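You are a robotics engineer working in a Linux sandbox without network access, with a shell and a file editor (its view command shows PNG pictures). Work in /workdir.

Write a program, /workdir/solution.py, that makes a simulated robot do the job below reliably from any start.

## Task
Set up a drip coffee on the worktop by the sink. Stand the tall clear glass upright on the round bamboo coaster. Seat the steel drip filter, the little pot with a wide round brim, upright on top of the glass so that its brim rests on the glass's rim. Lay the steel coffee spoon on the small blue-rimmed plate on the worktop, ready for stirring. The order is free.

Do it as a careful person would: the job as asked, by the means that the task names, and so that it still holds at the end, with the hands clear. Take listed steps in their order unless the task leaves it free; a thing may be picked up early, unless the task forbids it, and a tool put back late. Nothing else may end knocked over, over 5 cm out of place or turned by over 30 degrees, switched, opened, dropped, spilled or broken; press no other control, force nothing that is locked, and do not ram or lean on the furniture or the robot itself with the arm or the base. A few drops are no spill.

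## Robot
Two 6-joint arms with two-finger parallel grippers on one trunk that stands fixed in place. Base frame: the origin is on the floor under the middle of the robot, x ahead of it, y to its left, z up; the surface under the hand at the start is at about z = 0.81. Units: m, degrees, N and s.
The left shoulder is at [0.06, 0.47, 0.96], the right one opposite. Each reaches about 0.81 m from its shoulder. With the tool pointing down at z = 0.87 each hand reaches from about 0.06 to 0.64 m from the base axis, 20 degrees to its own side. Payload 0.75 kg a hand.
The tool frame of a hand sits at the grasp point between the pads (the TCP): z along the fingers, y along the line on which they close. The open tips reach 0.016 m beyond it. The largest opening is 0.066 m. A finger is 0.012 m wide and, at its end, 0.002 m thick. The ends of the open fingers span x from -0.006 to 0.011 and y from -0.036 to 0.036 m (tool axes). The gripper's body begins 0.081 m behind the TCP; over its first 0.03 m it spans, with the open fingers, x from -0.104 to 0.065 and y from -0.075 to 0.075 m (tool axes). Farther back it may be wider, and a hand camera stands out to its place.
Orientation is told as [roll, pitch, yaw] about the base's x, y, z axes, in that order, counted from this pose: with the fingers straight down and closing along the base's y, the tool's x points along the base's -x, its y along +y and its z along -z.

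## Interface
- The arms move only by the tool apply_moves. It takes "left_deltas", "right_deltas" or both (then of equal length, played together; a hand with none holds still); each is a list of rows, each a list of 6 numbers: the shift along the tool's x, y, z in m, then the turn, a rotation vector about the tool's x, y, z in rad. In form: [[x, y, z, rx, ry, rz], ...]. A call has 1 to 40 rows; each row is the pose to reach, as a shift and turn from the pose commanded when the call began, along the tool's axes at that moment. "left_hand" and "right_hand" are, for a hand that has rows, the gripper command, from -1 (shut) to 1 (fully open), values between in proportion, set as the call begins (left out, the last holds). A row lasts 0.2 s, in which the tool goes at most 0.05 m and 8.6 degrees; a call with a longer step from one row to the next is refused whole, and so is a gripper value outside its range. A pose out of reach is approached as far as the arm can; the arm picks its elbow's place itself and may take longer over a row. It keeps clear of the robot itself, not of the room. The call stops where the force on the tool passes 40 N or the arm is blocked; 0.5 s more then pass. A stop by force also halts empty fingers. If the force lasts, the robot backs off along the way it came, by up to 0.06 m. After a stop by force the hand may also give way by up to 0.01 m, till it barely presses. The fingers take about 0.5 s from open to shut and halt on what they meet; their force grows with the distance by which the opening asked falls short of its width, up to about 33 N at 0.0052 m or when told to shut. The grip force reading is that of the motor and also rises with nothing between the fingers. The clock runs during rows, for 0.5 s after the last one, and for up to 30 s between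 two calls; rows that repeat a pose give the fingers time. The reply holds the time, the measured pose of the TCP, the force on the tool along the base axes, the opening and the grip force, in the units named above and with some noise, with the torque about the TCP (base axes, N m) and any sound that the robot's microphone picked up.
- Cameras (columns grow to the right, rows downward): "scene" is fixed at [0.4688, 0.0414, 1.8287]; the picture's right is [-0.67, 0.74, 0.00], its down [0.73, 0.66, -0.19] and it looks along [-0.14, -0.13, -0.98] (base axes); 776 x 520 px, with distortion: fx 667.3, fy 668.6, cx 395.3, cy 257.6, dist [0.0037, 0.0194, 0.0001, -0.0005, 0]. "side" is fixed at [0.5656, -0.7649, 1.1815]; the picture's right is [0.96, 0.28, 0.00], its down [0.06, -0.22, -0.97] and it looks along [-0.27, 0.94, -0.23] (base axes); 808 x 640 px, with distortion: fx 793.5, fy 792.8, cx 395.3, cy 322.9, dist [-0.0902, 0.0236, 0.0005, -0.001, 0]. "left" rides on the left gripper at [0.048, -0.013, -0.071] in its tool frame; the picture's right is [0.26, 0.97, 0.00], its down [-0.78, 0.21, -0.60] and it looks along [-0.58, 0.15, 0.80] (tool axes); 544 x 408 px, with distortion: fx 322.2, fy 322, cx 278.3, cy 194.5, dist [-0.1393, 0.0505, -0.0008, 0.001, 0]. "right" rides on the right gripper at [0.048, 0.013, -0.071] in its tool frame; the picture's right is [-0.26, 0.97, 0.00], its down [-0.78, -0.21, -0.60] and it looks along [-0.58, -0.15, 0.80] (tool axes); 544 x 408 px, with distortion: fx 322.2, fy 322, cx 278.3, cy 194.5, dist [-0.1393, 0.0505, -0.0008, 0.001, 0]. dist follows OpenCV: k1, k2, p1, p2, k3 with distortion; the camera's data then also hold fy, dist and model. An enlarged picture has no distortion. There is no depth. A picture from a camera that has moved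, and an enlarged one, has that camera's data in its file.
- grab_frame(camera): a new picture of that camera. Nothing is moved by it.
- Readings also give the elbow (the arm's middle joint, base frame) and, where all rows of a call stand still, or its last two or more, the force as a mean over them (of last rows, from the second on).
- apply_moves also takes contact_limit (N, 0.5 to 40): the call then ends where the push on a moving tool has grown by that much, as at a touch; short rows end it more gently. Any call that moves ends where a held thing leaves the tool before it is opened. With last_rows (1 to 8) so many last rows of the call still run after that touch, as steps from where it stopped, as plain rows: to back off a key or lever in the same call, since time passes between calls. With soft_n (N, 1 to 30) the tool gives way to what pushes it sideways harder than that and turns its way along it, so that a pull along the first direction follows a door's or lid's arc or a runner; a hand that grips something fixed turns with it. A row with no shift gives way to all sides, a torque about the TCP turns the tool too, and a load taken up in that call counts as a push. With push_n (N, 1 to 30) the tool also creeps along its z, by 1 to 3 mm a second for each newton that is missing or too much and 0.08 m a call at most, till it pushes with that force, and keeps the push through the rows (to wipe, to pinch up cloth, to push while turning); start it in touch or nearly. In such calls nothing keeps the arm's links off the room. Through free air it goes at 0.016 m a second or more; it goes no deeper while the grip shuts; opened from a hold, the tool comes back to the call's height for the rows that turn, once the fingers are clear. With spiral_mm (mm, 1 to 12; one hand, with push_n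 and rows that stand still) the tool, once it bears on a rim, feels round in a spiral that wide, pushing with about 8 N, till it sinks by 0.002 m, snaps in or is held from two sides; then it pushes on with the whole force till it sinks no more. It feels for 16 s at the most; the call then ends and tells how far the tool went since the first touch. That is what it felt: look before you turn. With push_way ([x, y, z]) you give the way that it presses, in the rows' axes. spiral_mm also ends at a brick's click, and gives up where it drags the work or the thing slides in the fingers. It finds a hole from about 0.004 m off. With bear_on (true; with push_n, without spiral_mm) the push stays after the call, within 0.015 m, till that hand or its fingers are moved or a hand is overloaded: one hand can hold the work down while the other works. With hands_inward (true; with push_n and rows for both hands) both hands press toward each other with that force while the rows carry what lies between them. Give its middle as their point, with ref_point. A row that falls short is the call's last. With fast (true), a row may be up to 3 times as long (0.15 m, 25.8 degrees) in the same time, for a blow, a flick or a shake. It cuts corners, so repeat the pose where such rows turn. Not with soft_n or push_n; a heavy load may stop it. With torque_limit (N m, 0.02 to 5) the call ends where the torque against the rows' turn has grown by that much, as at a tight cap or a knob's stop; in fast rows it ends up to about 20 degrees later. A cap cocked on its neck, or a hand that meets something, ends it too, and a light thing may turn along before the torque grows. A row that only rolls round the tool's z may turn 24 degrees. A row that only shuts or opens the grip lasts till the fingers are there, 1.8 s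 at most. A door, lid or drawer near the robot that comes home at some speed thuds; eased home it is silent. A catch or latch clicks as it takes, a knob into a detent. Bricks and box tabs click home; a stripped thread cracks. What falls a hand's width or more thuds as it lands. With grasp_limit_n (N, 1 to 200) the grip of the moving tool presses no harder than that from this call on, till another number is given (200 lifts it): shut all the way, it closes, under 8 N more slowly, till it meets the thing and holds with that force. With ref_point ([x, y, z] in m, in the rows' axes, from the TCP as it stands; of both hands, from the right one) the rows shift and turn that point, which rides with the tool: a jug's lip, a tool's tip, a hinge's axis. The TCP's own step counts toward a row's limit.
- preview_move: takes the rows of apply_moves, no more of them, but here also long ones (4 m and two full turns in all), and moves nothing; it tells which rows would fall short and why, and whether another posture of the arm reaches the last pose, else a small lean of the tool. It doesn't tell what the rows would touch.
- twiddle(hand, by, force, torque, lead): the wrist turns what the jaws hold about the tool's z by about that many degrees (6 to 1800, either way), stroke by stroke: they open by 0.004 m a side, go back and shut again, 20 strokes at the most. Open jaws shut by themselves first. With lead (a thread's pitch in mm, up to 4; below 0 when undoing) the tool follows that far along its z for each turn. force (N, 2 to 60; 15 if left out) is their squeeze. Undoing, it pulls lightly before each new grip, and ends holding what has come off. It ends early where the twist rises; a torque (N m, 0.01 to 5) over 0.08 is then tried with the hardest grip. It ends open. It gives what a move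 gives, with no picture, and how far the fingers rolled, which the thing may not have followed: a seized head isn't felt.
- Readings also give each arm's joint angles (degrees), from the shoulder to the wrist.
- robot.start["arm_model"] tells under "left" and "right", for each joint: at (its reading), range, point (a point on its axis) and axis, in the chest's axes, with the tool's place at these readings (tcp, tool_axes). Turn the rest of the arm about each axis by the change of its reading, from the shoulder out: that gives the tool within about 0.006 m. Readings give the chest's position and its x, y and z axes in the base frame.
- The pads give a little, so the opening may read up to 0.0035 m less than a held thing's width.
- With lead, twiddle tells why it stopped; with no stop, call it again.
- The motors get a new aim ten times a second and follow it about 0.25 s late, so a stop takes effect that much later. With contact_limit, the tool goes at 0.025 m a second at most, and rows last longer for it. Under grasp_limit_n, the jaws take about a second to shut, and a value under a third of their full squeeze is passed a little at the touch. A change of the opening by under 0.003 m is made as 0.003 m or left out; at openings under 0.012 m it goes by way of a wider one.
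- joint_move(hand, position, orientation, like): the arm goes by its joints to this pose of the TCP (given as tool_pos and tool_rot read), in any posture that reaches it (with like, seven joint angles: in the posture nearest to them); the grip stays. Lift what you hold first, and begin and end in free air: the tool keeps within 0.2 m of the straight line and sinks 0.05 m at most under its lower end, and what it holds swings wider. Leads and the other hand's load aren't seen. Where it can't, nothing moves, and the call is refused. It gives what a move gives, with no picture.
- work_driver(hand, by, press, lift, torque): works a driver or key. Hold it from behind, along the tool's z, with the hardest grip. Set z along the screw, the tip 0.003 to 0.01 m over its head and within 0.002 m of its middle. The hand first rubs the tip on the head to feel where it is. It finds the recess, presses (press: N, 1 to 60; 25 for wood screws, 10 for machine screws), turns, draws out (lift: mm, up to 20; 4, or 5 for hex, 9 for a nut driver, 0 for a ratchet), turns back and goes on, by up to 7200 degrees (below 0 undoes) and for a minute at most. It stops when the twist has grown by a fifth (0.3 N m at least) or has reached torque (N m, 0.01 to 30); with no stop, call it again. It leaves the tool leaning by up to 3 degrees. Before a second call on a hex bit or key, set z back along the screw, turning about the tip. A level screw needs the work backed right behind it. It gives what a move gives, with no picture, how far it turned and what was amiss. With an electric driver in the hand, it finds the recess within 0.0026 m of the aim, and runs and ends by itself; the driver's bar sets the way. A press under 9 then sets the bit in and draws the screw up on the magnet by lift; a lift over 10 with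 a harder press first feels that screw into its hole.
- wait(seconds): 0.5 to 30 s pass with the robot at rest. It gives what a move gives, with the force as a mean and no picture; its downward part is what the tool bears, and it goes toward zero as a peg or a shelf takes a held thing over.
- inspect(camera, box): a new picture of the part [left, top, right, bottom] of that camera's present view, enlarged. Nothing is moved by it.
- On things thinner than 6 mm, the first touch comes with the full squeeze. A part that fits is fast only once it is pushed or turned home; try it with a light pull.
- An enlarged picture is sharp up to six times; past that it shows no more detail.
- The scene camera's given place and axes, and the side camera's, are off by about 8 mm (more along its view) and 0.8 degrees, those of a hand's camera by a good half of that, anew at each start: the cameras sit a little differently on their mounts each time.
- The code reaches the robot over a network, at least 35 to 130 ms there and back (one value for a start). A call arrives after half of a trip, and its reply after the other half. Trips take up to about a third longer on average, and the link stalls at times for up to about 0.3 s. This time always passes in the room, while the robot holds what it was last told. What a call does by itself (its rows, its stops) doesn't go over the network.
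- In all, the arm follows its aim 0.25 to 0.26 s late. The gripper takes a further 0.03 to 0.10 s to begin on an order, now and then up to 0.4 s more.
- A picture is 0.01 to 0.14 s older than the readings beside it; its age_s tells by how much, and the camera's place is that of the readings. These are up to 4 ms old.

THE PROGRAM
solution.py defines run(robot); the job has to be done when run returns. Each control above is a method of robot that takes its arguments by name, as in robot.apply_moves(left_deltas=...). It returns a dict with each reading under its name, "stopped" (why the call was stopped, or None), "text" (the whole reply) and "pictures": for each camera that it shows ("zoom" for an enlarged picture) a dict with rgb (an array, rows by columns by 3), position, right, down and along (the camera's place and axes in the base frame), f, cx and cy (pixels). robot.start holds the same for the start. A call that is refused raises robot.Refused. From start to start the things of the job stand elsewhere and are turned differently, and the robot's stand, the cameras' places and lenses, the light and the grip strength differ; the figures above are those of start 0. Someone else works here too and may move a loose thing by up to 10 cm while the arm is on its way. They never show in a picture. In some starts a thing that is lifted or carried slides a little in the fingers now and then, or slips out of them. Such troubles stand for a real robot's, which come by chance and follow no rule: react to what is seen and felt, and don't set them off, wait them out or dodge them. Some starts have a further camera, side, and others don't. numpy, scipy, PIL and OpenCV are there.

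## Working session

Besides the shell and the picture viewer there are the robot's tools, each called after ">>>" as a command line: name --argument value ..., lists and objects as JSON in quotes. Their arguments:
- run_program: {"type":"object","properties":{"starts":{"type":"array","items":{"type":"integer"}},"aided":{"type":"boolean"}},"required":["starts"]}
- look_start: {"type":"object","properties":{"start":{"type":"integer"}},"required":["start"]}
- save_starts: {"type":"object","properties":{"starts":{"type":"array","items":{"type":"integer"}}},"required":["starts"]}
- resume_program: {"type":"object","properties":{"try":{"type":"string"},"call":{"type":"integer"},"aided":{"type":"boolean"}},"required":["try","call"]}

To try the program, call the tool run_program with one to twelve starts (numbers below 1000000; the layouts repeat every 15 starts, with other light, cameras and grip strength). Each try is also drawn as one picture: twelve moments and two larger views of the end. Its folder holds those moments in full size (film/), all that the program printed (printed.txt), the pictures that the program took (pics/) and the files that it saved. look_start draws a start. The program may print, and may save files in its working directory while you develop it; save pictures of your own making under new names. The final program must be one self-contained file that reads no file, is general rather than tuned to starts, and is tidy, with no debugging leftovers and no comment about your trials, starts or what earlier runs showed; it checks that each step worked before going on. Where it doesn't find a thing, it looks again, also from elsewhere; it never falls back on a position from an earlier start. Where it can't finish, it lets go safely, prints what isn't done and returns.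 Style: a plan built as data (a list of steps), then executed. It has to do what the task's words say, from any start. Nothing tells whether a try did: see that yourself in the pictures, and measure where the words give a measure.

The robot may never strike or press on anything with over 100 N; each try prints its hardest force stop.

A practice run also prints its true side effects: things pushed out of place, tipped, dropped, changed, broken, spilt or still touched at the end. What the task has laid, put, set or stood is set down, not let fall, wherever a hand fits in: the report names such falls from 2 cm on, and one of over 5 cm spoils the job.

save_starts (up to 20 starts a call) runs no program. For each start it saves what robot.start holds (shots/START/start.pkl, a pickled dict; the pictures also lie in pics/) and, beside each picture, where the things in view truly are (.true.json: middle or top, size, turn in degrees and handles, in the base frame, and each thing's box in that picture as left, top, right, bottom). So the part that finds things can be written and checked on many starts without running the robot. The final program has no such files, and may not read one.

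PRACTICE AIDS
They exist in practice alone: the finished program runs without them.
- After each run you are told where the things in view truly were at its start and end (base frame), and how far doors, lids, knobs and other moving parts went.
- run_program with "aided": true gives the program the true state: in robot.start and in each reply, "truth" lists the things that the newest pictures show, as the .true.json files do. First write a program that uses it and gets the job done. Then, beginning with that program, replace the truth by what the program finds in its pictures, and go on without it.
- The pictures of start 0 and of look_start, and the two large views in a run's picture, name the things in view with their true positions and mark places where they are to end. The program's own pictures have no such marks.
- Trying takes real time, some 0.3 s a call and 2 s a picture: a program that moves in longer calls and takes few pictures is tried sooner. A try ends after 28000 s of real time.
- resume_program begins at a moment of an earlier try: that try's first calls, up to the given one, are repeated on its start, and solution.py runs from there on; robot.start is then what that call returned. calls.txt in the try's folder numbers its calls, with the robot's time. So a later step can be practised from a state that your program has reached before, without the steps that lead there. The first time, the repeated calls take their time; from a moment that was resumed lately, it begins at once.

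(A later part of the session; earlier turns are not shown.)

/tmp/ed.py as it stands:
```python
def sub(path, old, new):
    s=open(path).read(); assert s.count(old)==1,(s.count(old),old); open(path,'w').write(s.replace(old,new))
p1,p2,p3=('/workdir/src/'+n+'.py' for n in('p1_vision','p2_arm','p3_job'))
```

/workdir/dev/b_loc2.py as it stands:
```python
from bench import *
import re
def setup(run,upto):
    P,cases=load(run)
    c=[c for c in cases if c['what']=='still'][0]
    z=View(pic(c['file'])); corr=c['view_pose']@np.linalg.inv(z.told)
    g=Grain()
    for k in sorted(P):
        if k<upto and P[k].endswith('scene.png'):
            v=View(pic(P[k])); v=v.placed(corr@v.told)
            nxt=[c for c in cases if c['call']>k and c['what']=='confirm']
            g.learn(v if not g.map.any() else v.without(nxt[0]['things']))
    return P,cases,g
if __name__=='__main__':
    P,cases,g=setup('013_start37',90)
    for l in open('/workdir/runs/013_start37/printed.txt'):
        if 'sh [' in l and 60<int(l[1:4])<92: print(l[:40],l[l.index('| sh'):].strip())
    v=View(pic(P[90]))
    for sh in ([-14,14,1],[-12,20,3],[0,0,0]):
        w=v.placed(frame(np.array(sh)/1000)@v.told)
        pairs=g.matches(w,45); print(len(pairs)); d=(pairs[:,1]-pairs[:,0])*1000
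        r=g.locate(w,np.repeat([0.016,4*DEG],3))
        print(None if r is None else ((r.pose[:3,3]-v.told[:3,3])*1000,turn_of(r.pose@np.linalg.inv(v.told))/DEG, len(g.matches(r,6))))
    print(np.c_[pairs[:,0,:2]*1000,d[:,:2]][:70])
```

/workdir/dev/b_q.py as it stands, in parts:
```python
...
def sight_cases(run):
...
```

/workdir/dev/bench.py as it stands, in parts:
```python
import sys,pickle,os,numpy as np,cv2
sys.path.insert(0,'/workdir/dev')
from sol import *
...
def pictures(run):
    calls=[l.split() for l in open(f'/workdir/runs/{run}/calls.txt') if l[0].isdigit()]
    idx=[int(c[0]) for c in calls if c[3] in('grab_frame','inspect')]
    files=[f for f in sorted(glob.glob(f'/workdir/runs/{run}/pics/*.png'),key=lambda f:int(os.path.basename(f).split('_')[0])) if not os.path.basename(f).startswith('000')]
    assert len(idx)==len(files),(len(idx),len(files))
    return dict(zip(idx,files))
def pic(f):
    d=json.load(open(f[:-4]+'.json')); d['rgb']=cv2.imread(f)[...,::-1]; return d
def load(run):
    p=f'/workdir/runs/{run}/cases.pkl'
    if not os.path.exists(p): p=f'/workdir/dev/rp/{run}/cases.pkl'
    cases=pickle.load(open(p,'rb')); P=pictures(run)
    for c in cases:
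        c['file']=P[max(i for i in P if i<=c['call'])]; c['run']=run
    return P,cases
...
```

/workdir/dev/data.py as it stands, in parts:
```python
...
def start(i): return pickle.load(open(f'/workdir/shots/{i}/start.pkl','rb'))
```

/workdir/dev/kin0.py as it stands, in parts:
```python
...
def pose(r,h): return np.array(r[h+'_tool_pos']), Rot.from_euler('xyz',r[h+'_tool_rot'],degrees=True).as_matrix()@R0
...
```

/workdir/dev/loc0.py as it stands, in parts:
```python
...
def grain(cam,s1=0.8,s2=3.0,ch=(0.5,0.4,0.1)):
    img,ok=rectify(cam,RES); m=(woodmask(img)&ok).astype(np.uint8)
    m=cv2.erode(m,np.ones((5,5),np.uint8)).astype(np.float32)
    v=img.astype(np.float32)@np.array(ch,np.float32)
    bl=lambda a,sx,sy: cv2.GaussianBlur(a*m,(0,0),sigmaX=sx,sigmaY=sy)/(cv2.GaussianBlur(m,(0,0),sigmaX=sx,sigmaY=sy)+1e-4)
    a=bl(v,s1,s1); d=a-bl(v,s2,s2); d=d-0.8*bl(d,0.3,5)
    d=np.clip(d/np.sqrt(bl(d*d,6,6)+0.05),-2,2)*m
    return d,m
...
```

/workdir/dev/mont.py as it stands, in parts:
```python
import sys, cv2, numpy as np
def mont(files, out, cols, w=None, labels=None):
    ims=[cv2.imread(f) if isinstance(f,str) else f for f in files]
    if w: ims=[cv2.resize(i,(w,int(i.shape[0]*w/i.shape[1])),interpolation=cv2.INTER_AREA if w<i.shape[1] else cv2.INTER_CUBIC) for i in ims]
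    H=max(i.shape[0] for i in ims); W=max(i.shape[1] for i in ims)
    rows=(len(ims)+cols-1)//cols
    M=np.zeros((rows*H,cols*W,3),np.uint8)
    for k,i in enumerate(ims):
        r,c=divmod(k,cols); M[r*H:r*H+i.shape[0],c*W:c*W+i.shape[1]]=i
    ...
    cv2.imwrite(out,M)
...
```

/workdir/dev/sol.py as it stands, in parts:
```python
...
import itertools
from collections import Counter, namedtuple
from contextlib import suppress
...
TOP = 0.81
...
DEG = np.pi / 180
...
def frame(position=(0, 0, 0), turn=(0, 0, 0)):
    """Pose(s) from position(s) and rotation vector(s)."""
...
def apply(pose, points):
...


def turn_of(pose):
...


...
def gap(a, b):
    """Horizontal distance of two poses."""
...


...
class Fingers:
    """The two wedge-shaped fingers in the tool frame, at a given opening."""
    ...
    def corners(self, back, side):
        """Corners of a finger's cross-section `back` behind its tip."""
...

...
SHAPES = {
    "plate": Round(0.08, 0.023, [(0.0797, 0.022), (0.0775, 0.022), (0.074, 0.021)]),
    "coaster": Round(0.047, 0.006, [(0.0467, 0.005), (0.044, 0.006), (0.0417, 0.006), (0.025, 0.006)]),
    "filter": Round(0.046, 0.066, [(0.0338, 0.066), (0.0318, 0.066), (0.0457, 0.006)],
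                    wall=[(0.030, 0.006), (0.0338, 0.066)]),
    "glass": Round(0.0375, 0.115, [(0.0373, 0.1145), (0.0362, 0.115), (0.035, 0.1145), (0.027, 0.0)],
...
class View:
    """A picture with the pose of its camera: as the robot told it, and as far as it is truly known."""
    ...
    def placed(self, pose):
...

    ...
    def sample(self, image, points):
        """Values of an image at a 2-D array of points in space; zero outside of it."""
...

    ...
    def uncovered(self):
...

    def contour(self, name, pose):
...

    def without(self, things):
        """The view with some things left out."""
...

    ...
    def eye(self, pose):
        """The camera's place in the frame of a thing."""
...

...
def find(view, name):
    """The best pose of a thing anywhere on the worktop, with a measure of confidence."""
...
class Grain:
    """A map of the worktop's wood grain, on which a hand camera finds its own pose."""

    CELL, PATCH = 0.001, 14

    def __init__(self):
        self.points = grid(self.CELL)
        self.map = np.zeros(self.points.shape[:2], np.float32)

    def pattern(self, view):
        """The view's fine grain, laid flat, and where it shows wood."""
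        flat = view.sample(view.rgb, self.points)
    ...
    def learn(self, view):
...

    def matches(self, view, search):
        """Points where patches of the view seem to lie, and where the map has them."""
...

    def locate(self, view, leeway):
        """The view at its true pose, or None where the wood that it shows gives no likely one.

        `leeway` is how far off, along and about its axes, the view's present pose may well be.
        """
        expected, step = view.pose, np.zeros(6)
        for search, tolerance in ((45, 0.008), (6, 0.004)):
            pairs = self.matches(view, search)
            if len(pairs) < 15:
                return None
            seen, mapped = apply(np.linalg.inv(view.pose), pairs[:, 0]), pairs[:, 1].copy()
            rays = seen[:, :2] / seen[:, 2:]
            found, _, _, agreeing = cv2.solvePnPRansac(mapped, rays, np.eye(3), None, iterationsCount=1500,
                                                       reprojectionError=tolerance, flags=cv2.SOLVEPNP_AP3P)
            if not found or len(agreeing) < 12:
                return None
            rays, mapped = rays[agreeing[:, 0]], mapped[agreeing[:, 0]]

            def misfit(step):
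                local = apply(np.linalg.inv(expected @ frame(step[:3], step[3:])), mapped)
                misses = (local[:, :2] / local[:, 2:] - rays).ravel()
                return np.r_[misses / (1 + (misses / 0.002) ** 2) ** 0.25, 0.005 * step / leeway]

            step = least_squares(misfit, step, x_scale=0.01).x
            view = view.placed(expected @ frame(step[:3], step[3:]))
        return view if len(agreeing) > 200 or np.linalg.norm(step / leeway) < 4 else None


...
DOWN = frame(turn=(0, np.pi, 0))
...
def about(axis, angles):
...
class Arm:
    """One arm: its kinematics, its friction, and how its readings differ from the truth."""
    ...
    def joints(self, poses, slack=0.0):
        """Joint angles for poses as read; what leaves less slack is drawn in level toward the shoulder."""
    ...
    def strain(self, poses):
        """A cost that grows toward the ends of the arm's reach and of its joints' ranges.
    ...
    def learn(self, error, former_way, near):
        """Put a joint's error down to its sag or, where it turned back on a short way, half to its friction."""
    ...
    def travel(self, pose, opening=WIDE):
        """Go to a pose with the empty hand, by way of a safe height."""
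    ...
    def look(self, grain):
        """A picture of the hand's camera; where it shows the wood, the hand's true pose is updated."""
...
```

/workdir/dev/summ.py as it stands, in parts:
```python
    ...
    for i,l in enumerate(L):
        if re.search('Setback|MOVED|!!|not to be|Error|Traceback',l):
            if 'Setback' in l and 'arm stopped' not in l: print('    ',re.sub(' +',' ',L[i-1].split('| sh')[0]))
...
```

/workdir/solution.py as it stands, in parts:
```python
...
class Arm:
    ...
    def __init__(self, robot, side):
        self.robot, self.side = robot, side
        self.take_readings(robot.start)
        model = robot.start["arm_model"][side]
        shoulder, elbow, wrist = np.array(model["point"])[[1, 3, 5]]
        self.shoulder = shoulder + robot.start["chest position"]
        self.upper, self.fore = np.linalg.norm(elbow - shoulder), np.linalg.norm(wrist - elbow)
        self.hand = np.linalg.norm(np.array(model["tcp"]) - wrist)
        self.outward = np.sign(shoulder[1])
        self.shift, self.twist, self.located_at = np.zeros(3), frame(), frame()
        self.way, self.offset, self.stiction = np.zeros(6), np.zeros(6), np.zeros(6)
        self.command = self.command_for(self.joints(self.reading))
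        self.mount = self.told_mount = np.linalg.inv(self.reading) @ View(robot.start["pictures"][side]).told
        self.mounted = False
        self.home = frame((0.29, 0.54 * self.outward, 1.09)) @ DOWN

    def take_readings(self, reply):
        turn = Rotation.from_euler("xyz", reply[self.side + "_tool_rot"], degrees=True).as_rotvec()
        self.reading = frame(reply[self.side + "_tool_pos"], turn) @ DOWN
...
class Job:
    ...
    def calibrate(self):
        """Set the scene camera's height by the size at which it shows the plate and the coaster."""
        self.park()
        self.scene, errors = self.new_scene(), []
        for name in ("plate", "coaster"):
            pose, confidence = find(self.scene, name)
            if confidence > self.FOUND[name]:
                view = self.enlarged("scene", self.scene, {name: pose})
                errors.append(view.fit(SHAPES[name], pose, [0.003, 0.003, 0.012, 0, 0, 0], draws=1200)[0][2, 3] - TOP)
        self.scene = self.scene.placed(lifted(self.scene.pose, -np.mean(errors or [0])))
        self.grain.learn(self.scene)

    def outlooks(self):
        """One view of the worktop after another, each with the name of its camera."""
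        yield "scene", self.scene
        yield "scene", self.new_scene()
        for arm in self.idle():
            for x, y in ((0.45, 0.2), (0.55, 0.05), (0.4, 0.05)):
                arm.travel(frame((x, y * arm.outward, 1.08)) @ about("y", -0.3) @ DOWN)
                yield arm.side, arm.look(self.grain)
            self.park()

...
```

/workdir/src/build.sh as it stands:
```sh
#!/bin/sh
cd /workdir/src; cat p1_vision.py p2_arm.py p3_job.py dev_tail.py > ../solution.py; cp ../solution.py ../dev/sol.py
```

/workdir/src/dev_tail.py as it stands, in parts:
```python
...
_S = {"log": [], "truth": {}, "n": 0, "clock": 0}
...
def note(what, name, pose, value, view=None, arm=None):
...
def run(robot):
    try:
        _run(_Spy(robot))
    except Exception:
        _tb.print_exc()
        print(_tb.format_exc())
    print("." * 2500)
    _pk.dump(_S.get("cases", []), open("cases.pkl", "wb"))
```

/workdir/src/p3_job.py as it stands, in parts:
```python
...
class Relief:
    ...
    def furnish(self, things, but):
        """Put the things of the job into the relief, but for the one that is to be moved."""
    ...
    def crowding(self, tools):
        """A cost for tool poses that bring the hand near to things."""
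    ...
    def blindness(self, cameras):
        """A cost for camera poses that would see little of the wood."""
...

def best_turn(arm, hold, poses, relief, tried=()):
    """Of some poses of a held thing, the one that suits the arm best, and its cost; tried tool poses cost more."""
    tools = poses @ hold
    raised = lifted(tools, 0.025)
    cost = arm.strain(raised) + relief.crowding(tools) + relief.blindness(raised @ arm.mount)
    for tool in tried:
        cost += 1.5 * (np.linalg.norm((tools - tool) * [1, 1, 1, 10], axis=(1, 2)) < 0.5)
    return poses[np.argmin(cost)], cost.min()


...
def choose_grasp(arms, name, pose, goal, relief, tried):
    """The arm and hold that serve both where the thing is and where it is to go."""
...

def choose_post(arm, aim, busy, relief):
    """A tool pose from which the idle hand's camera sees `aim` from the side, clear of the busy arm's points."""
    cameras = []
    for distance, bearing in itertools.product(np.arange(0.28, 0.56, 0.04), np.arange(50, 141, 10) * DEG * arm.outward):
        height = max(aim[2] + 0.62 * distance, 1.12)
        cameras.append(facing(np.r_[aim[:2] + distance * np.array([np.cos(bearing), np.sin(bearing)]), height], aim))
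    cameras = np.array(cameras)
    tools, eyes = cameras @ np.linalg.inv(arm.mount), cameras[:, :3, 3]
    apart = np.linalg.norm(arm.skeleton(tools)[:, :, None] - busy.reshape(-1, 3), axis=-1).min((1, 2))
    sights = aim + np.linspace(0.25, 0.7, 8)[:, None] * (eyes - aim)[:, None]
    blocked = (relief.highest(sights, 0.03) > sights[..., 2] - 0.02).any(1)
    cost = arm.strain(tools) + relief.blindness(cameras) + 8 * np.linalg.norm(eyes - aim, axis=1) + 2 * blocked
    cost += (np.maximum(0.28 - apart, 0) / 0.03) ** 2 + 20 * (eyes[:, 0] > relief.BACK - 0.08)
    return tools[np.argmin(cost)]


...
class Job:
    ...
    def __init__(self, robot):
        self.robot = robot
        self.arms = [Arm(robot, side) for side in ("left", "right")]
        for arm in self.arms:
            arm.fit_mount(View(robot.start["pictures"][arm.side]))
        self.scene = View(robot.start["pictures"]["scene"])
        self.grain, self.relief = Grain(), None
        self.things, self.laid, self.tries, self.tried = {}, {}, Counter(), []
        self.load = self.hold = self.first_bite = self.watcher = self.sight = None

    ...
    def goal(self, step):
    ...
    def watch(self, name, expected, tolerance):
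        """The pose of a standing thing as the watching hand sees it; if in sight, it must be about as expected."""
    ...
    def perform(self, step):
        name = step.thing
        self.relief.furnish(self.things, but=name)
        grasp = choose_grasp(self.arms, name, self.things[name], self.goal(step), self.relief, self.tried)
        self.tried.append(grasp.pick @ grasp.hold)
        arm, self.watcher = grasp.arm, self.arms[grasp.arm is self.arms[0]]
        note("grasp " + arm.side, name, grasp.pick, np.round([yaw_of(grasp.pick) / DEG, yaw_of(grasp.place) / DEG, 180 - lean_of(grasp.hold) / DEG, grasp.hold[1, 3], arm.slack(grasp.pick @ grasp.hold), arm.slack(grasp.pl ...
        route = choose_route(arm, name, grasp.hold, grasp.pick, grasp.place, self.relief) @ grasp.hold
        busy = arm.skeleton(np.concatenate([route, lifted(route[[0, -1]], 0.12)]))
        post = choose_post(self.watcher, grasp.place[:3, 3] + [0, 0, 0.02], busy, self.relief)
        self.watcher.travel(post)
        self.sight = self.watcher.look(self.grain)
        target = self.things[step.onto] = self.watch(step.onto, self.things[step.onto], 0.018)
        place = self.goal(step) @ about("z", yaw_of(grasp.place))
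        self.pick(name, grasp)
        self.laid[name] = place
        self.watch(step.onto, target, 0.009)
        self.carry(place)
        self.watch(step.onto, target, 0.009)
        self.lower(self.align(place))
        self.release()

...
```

```bash
cd /workdir; python3 - <<'E'
exec(open('/tmp/ed.py').read())
s=open(p1).read()
i=s.index('    def locate(self, view, leeway):')
s=s[:i]+'''    def correlation(self, view):
        pattern, wood = self.pattern(view)
        both = (wood > 0) & (self.map != 0)
        return pattern[both] @ self.map[both] / (np.linalg.norm(pattern[both]) * np.linalg.norm(self.map[both]) + 1e-9)

    def register(self, view, step, leeway):
        """The view at the pose that most of its patches agree on, sought from a step off its present one, or None."""
        expected, view = view.pose, view.placed(view.pose @ frame(step[:3], step[3:]))
        for search, tolerance in ((55, 0.008), (6, 0.004)):
            pairs = self.matches(view, search)
            if len(pairs) < 15:
                return None
            seen, mapped = apply(np.linalg.inv(view.pose), pairs[:, 0]), pairs[:, 1].copy()
            rays = seen[:, :2] / seen[:, 2:]
            found, _, _, agreeing = cv2.solvePnPRansac(mapped, rays, np.eye(3), None, iterationsCount=1500,
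                                                       reprojectionError=tolerance, flags=cv2.SOLVEPNP_AP3P)
            if not found or len(agreeing) < 12:
                return None
            rays, mapped = rays[agreeing[:, 0]], mapped[agreeing[:, 0]]

            def misfit(step):
                local = apply(np.linalg.inv(expected @ frame(step[:3], step[3:])), mapped)
                misses = (local[:, :2] / local[:, 2:] - rays).ravel()
                return np.r_[misses / (1 + (misses / 0.002) ** 2) ** 0.25, 0.005 * step / leeway]

            step = least_squares(misfit, step, x_scale=0.01).x
            view = view.placed(expected @ frame(step[:3], step[3:]))
        return view if len(agreeing) > 200 or np.linalg.norm(step / leeway) < 4 else None

    def locate(self, view, leeway):
        """The view at its true pose, or None where the wood that it shows gives no likely one.

        `leeway` is how far off, along and about its axes, the view's present pose may well be.
        """
        turns = itertools.product((-1, 1), repeat=3) if leeway[3] > 2 * DEG else ()
        for turn in [(0, 0, 0), *turns]:
            found = self.register(view, leeway * np.r_[0, 0, 0, turn], leeway)
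            if found is not None and self.correlation(found) > self.ALIKE:
                return found
        return None
'''
open(p1,'w').write(s)
sub(p1,'CELL, PATCH = 0.001, 14','CELL, PATCH, ALIKE = 0.001, 14, 0.12')
sub(p1,'from collections import Counter, namedtuple','from collections import Counter, defaultdict, namedtuple')
sub(p3,'''def best_turn(arm, hold, poses, relief, tried=()):
    """Of some poses of a held thing, the one that suits the arm best, and its cost; tried tool poses cost more."""
''','''def staleness(tools, tried):
    """A cost for tool poses that are much like those of attempts that failed."""
    return sum(1.5 * (np.linalg.norm((tools - tool) * [1, 1, 1, 10], axis=(1, 2)) < 0.5) for tool in tried)


def best_turn(arm, hold, poses, relief, tried=()):
    """Of some poses of a held thing, the one that suits the arm best, and its cost."""
''')
sub(p3,'''    cost = arm.strain(raised) + relief.crowding(tools) + relief.blindness(raised @ arm.mount)
    for tool in tried:
        cost += 1.5 * (np.linalg.norm((tools - tool) * [1, 1, 1, 10], axis=(1, 2)) < 0.5)
''','''    cost = arm.strain(raised) + relief.crowding(tools) + relief.blindness(raised @ arm.mount) + staleness(tools, tried)
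''')
sub(p3,'def choose_post(arm, aim, busy, relief):','def choose_post(arm, aim, busy, relief, tried):')
sub(p3,'''20 * (eyes[:, 0] > relief.BACK - 0.08)
    return tools[np.argmin(cost)]''','''20 * (eyes[:, 0] > relief.BACK - 0.08)
    return tools[np.argmin(cost + staleness(tools, tried))]''')
sub(p3,'{}, {}, Counter(), []','{}, {}, Counter(), defaultdict(list)')
sub(p3,'''        name = step.thing
        self.relief.furnish(self.things, but=name)
        grasp = choose_grasp(self.arms, name, self.things[name], self.goal(step), self.relief, self.tried)
        self.tried.append(grasp.pick @ grasp.hold)
''','''        name, tried = step.thing, self.tried[step]
        self.relief.furnish(self.things, but=name)
        grasp = choose_grasp(self.arms, name, self.things[name], self.goal(step), self.relief, tried)
        tried.append(grasp.pick @ grasp.hold)
''')
sub(p3,'''busy, self.relief)
        self.watcher.travel(post)
        self.sight = self.watcher.look(self.grain)
        target = self.things[step.onto] = self.watch(step.onto, self.things[step.onto], 0.018)
''','''busy, self.relief, tried)
        tried.append(post)
        self.watcher.travel(post)
        self.sight = self.watcher.look(self.grain)
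        target = self.things[step.onto] = self.watch(step.onto, self.things[step.onto], 0.018)
        tried.pop()
''')
E
grep -n "tried" src/p3_job.py
```

```text
95:def staleness(tools, tried):
97:    return sum(1.5 * (np.linalg.norm((tools - tool) * [1, 1, 1, 10], axis=(1, 2)) < 0.5) for tool in tried)
100:def best_turn(arm, hold, poses, relief, tried=()):
104:    cost = arm.strain(raised) + relief.crowding(tools) + relief.blindness(raised @ arm.mount) + staleness(tools, tried)
112:def choose_grasp(arms, name, pose, goal, relief, tried):
117:            pick, pick_cost = best_turn(arm, hold, pose[None] if name == "spoon" else turned(pose), relief, tried)
149:def choose_post(arm, aim, busy, relief, tried):
162:    return tools[np.argmin(cost + staleness(tools, tried))]
183:        self.things, self.laid, self.tries, self.tried = {}, {}, Counter(), defaultdict(list)
451:        name, tried = step.thing, self.tried[step]
453:        grasp = choose_grasp(self.arms, name, self.things[name], self.goal(step), self.relief, tried)
454:        tried.append(grasp.pick @ grasp.hold)
459:        post = choose_post(self.watcher, grasp.place[:3, 3] + [0, 0, 0.02], busy, self.relief, tried)
460:        tried.append(post)
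464:        tried.pop()
475:        """Of the steps that are open and can be begun, the one that has been tried least."""
```

```bash
cd /workdir; python3 - <<'E'
exec(open('/tmp/ed.py').read())
sub(p3,'''        tried.pop()
''','')
sub(p3,'''        tried.append(grasp.pick @ grasp.hold)
''','')
sub(p3,'''        tried.append(post)
''','''        tried += [grasp.pick @ grasp.hold, post]
''')
E
sh src/build.sh; cd dev; cat > r6076.py <<'E'
from bench import *
import time
np.set_printoptions(precision=2)
for run in ['017_start6076','018_start6076','015_start57']:
    D=f'/workdir/runs/{run}/pics/'
    sc=View(pic(sorted(glob.glob(D+'*scene.png'))[1])); g=Grain(); g.learn(sc)
    for f in sorted(glob.glob(D+'*right.png')+glob.glob(D+'*left.png'))[2:10]:
        v=View(pic(f)); t=time.time()
        L=g.locate(v,np.repeat([0.0185,4.5*DEG],3))
        if L is None: print(run,f[-13:],None)
        else:
            print(run,f[-13:],(L.pose[:3,3]-v.pose[:3,3])*1000,turn_of(L.pose@np.linalg.inv(v.pose))/DEG,round(g.correlation(L),2),round(time.time()-t,1))
E
python3 r6076.py
```

```text
017_start6076 /016_left.png [13.91 15.47  1.05] [ 0.66 -0.42  1.66] 0.7 1.6
017_start6076 020_right.png [14.84 20.86  0.09] [ 3.99 -1.4  -3.06] 0.81 1.9
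017_start6076 022_right.png [16.24 19.66 -1.91] [ 3.99 -1.58 -3.17] 0.67 1.3
017_start6076 /036_left.png [14.31 15.09  0.9 ] [ 0.62 -0.4   1.63] 0.7 1.4
017_start6076 040_right.png None
017_start6076 042_right.png [15.33 22.    1.56] [ 4.41 -1.2  -2.53] 0.77 2.0
017_start6076 056_right.png [12.53 23.4  -1.24] [ 4.21 -0.28 -2.25] 0.78 1.9
017_start6076 069_right.png [12.48 23.35 -1.38] [ 4.22 -0.29 -2.29] 0.77 1.8
018_start6076 /016_left.png [14.   15.19  0.38] [ 0.62 -0.45  1.66] 0.7 1.4
018_start6076 020_right.png [14.47 21.1   0.5 ] [ 3.98 -1.42 -3.08] 0.8 1.4
018_start6076 022_right.png [15.95 21.18  1.95] [ 3.34 -1.48 -3.69] 0.74 0.9
018_start6076 /036_left.png [14.9  14.58  0.75] [ 0.63 -0.37  1.62] 0.7 1.3
018_start6076 040_right.png [13.24 21.12 -1.63] [ 3.23 -1.66 -3.6 ] 0.68 1.3
018_start6076 042_right.png [13.69 21.15 -0.83] [ 3.08 -1.66 -3.85] 0.6 1.1
018_start6076 056_right.png [11.71 21.61 -3.24] [ 3.48 -1.47 -3.15] 0.75 1.1
018_start6076 069_right.png [11.97 21.67 -3.48] [ 3.55 -1.43 -3.15] 0.73 1.0
015_start57 /016_left.png [ 21.76 -11.7    3.1 ] [-1.22 -2.3   3.86] 0.38 1.2
015_start57 029_right.png [ 33.89 -21.99  10.32] [ 2.23  0.66 -0.17] 0.44 1.0
015_start57 /033_left.png [ 21.26 -15.87   4.93] [-3.17 -1.09  2.79] 0.5 2.9
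015_start57 /035_left.png [ 22.71 -15.44   3.05] [-2.6  -1.21  3.2 ] 0.43 1.1
015_start57 /037_left.png [ 22.64 -15.43   2.75] [-2.62 -1.13  3.25] 0.41 1.2
015_start57 /042_left.png [ 22.34 -16.31   1.66] [-2.69 -1.11  3.2 ] 0.43 0.9
015_start57 /046_left.png [ 22.54 -16.18   1.48] [-2.5  -1.06  3.12] 0.39 0.8
015_start57 /049_left.png [ 13.79 -20.83   3.5 ] [-4.05 -0.04  1.8 ] 0.2 1.5
```

```bash
cd /workdir/dev; cat > /tmp/t.py <<'E'
import sys; sys.path.insert(0,'/workdir/dev')
from bench import *
np.set_printoptions(precision=2)
D='/workdir/runs/017_start6076/pics/'
sc=View(pic(D+'007_scene.png')); g=Grain(); g.learn(sc)
v=View(pic(D+'040_right.png')); lee=np.repeat([0.0185,4.5*DEG],3)
for turn in [(0,0,0),*itertools.product((-1,1),repeat=3)]:
    L=g.register(v,lee*np.r_[0,0,0,turn],lee)
    print(turn,None if L is None else ((L.pose[:3,3]-v.pose[:3,3])*1000,turn_of(L.pose@np.linalg.inv(v.pose))/DEG,round(g.correlation(L),2)))
t=frame(turn=np.array([4.2,-1.3,-2.8])*DEG)@v.pose; t[:3,3]=v.pose[:3,3]+[.015,.021,0]
print(turn_of(np.linalg.inv(v.pose)@t)/DEG)
L=g.register(v.placed(t),np.zeros(6),lee); print(g.correlation(L),len(g.matches(L,6)),len(g.matches(L,55)))
p,w=g.pattern(L)
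a=np.vstack([np.clip(g.map*60+128,0,255),np.clip(p*60+128,0,255)]).astype(np.uint8)
a=cv2.resize(a,None,fx=0.7,fy=0.7); b=np.zeros((a.shape[0],544,3),np.uint8); b[:408]=v.rgb[...,::-1]
cv2.imwrite('/workdir/v/a.png',np.hstack([np.dstack([a]*3),b]))
E
python3 /tmp/t.py
```

```text
(0, 0, 0) None
(-1, -1, -1) None
(-1, -1, 1) None
(-1, 1, -1) None
(-1, 1, 1) None
(1, -1, -1) None
(1, -1, 1) None
(1, 1, -1) None
(1, 1, 1) None
[-3.19 -1.89  3.66]Traceback (most recent call last):
  File "/tmp/t.py", line 12, in <module>
    L=g.register(v.placed(t),np.zeros(6),lee); print(g.correlation(L),len(g.matches(L,6)),len(g.matches(L,55)))
                                                     ~~~~~~~~~~~~~^^^
  File "/workdir/dev/sol.py", line 437, in correlation
    pattern, wood = self.pattern(view)
                    ~~~~~~~~~~~~^^^^^^
  File "/workdir/dev/sol.py", line 399, in pattern
    flat = view.sample(view.rgb, self.points)
           ^^^^^^^^^^^
AttributeError: 'NoneType' object has no attribute 'sample'
```

View /workdir/v/a.png

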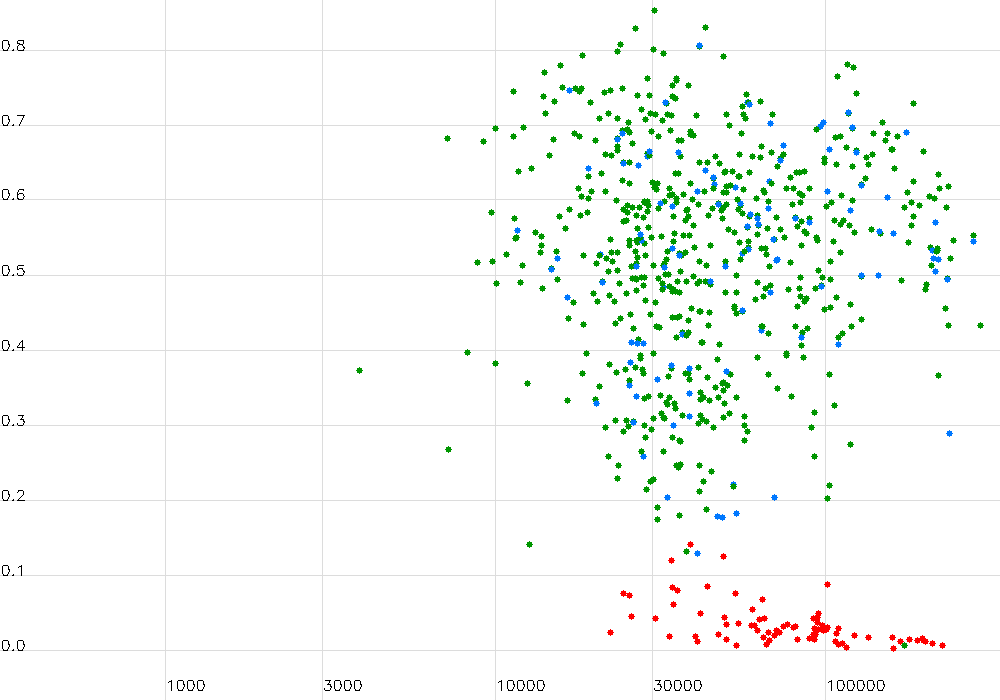

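```bash
cd /workdir/runs/017_start6076/pics; python3 /workdir/dev/mont.py /workdir/v/a.png 2 544 040_right.png 042_right.png
```

```text
(no output)
```

View /workdir/v/a.png

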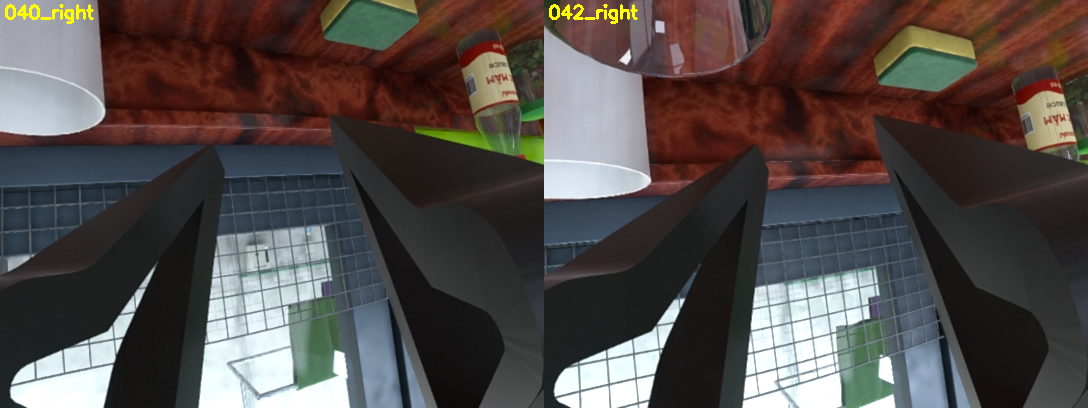

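```bash
cd /workdir/dev; cat > cov.py <<'E'
from bench import *
np.set_printoptions(precision=2)
class R: start=pickle.load(open('/workdir/shots/0/start.pkl','rb'))
arm=Arm(R,'left'); v0=View(R.start['pictures']['left'])
P=np.array([[x,y,TOP] for x in np.arange(0.27,0.63,0.02) for y in np.arange(-0.3,0.42,0.02)]).reshape(18,36,3)
def cover(tool):
    v=v0.uncovered().placed(tool@arm.mount)
    for side in(-1,1): v.cover(apply(tool,np.vstack([Fingers(0.066).corners(b,side) for b in np.linspace(0,0.07,8)])))
    c=cv2.erode(v.clear,np.ones((41,41)),borderValue=0)
    return (v.sample(c,P)>0.5)&(np.linalg.norm(P-v.pose[:3,3],axis=2)<0.62)
def show(m):
    print('\n'.join(''.join('#' if a else '.' for a in r[::-1]) for r in m[::-2]))
if __name__=='__main__':
    old=[frame((x,y,1.08))@about('y',-0.3)@DOWN for x,y in ((0.45,0.2),(0.55,0.05),(0.4,0.05))]
    show(sum(cover(t) for t in old)>0)
    C=[]
    for x,y,z,t,yaw in itertools.product((0.25,0.3,0.35,0.4,0.45),(0.05,0.15,0.25,0.35),(1.15,),(0,0.2),(0,-0.3,-0.6)):
        T=frame((x,y,z),(0,0,yaw))@about('y',t)@DOWN
        s=arm.strain(T)
        if s<1.5: m=cover(T); C.append((m.mean(),x,y,z,t,yaw,float(s),m))
    C.sort(key=lambda c:-c[0])
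    for c in C[:8]: print(np.array(c[:7]))
    for key in[(0.3,0.25,1.15,0.2,0),(0.3,0.25,1.15,0,0),(0.3,0.15,1.15,0.2,0),(0.4,0.25,1.15,0.2,0)]:
        for c in C:
            if c[1:6]==key: print(key,c[6]); show(c[7])
E
python3 cov.py
```

```text
#########################...#####...
################################....
############################........
####################................
....##########......................
......##............................
....................................
....................................
....................................
[ 0.51  0.25  0.15  1.15  0.   -0.6   0.29]
[ 0.5   0.25  0.15  1.15  0.   -0.3   0.33]
[0.47 0.25 0.15 1.15 0.   0.   0.4 ]
[ 0.45  0.25  0.25  1.15  0.2  -0.6   0.01]
[0.44 0.25 0.15 1.15 0.2  0.   1.17]
[ 0.43  0.25  0.25  1.15  0.   -0.3   0.04]
[ 0.43  0.3   0.25  1.15  0.2  -0.6   0.04]
[ 0.43  0.25  0.25  1.15  0.   -0.6   0.01]
(0.3, 0.25, 1.15, 0.2, 0) 0.06921102640589726
##############......................
#############.......................
#############.......................
############........................
############........................
###########.........................
.###########..........#.............
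############.##########.............
####################................
(0.3, 0.25, 1.15, 0, 0) 0.06684933257468136
#############.......................
############........................
############........................
############........................
############...........#............
############...#########............
#######################.............
##############......................
######..............................
```

```bash
cd /workdir/dev; cat > cov2.py <<'E'
from cov import *
C=[]
for x,y,z,t,yaw in itertools.product((0.2,0.25,0.3,0.35,0.4),(0.1,0.2,0.3,0.4),(1.15,1.2),(0,0.2,0.35),(0,-0.4,-0.8,-1.2)):
    T=frame((x,y,z),(0,0,yaw))@about('y',t)@DOWN
    s=arm.strain(T)
    if s<0.6 and arm.joints(T)[4]<112*DEG: C.append(((x,y,z,t,yaw),float(s),cover(T)))
print(len(C))
best=sorted(((( a[2]|b[2]).mean(),i,j) for i,a in enumerate(C) for j,b in enumerate(C) if i<j),reverse=True)[:6]
for s,i,j in best: print(round(s,2),C[i][:2],C[i][2].mean().round(2),C[j][:2],C[j][2].mean().round(2))
s,i,j=best[0]; show(C[i][2]); print(); show(C[j][2]); print(); show(C[i][2]|C[j][2])
E
python3 cov2.py
cat > b_find2.py <<'E'
from b_q import *
import collections
N={'tall glass':'glass','bamboo coaster':'coaster','drip coffee filter':'filter','coffee spoon':'spoon','small plate':'plate'}
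out=collections.defaultdict(list)
for d in sorted(glob.glob(f'/workdir/runs/015_start*'))[1:9]:
    for c,v,g in sight_cases(os.path.basename(d)):
        if c['what']!='confirm' or c['call']>20: continue
        others={}
        for name in SHAPES:
            true=c['things'][name]; vis=v.sample(v.clear,v.contour(name,true)[None]).mean()
            pose,conf=find(v.without(others),name); others[name]=true
            out[name].append(f"{vis:.1f}:{conf:.2f}/{gap(pose,true)*1000:.0f}")
for k,o in out.items(): print(k,*o)
E
python3 b_find2.py
```

```text
52
0.73 ((0.25, 0.3, 1.15, 0, -0.4), 0.013185719489756859) 0.4 ((0.3, 0.2, 1.15, 0, -1.2), 0.06299780052749328) 0.52
0.72 ((0.25, 0.2, 1.15, 0, -0.4), 0.03775429373059957) 0.46 ((0.3, 0.2, 1.15, 0, -1.2), 0.06299780052749328) 0.52
0.72 ((0.2, 0.2, 1.15, 0, 0), 0.14502368485941944) 0.42 ((0.3, 0.2, 1.15, 0, -1.2), 0.06299780052749328) 0.52
0.72 ((0.25, 0.2, 1.15, 0, -0.4), 0.03775429373059957) 0.46 ((0.25, 0.2, 1.15, 0, -1.2), 0.007165312065843189) 0.52
0.72 ((0.25, 0.2, 1.15, 0, -1.2), 0.007165312065843189) 0.52 ((0.4, 0.4, 1.15, 0, -1.2), 0.12098290160368773) 0.38
0.71 ((0.3, 0.2, 1.15, 0, -0.4), 0.07151578673156347) 0.44 ((0.3, 0.2, 1.15, 0, -1.2), 0.06299780052749328) 0.52
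.###############....................
..#################.................
..###############...................
..##############....................
..############......................
#############.......................
############........................
###########.........................
#################...................

....######..........####............
..#########........#######..........
..#########......###########........
...##########.###############.......
.....#########################......
......#########################.....
........#######################.....
..........######################....
...........########.................

.###############....####............
..########################..........
..##########################........
..###########################.......
..############################......
###############################.....
###############################.....
################################....
###################.................
plate 1.0:0.75/2 0.5:0.15/2 0.8:0.62/2 0.6:0.29/2 1.0:0.72/2 0.7:0.43/1 0.8:0.62/2 0.9:0.75/3
coaster 1.0:0.65/3 1.0:0.59/2 1.0:0.64/3 1.0:0.64/3 1.0:0.60/2 1.0:0.66/2 1.0:0.58/3 1.0:0.64/4
filter 1.0:0.67/3 0.9:0.66/1 1.0:0.65/0 1.0:0.66/1 1.0:0.62/0 0.9:0.47/1 1.0:0.62/2 1.0:0.67/0
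glass 0.1:0.10/392 0.0:0.12/391 0.0:0.12/320 0.2:0.10/141 0.2:0.11/409 1.0:0.00/216 0.0:0.15/83 0.3:0.24/364
spoon 1.0:0.81/1 1.0:0.78/1 0.0:0.52/588 0.0:0.13/433 0.0:0.17/474 0.2:0.19/597 0.2:0.32/523 0.0:0.22/583
```

```bash
cd /workdir; python3 - <<'E'
exec(open('/tmp/ed.py').read())
sub(p2,'''        self.home = frame((0.29, 0.54 * self.outward, 1.09)) @ DOWN
''','''        self.home = frame((0.29, 0.54 * self.outward, 1.09)) @ DOWN
        self.lookouts = [frame((x, 0.2 * self.outward, 1.15), (0, 0, -inward * self.outward)) @ DOWN
                         for x, inward in ((0.25, 0.4), (0.3, 1.2))]
''')
sub(p3,'''        """Set the scene camera's height by the size at which it shows the plate and the coaster."""
''','''        """Set the scene camera's height by the size of plate and coaster, and let each hand take its bearings."""
''')
sub(p3,'''        self.grain.learn(self.scene)

''','''        self.grain.learn(self.scene)
        for arm in self.arms:
            arm.travel(arm.lookouts[0])
            arm.look(self.grain)
            note("bearings", "plate", frame(), 0, arm=arm)

''')
sub(p3,'''            for x, y in ((0.45, 0.2), (0.55, 0.05), (0.4, 0.05)):
                arm.travel(frame((x, y * arm.outward, 1.08)) @ about("y", -0.3) @ DOWN)
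''','''            for lookout in arm.lookouts:
                arm.travel(lookout)
''')
E
cat >> src/dev_tail.py <<'E'


_locate = Grain.locate


def _spy_locate(self, view, leeway):
    t = _time.process_time()
    r = _locate(self, view, leeway)
    if r is None:
        print("   ?? no lock at call", len(_S["log"]) - 1, "leeway", round(leeway[3] / DEG, 1), "took", round(_time.process_time() - t, 1))
    return r


Grain.locate = _spy_locate
E
sed -i 's/Setback|MOVED|!!/Setback|MOVED|!!|no lock/' dev/summ.py
sed -i 's/print("." \* 2500)/print("." * 1200)/' src/dev_tail.py
sh src/build.sh; python3 -m py_compile solution.py
```

```text
(no output)
```

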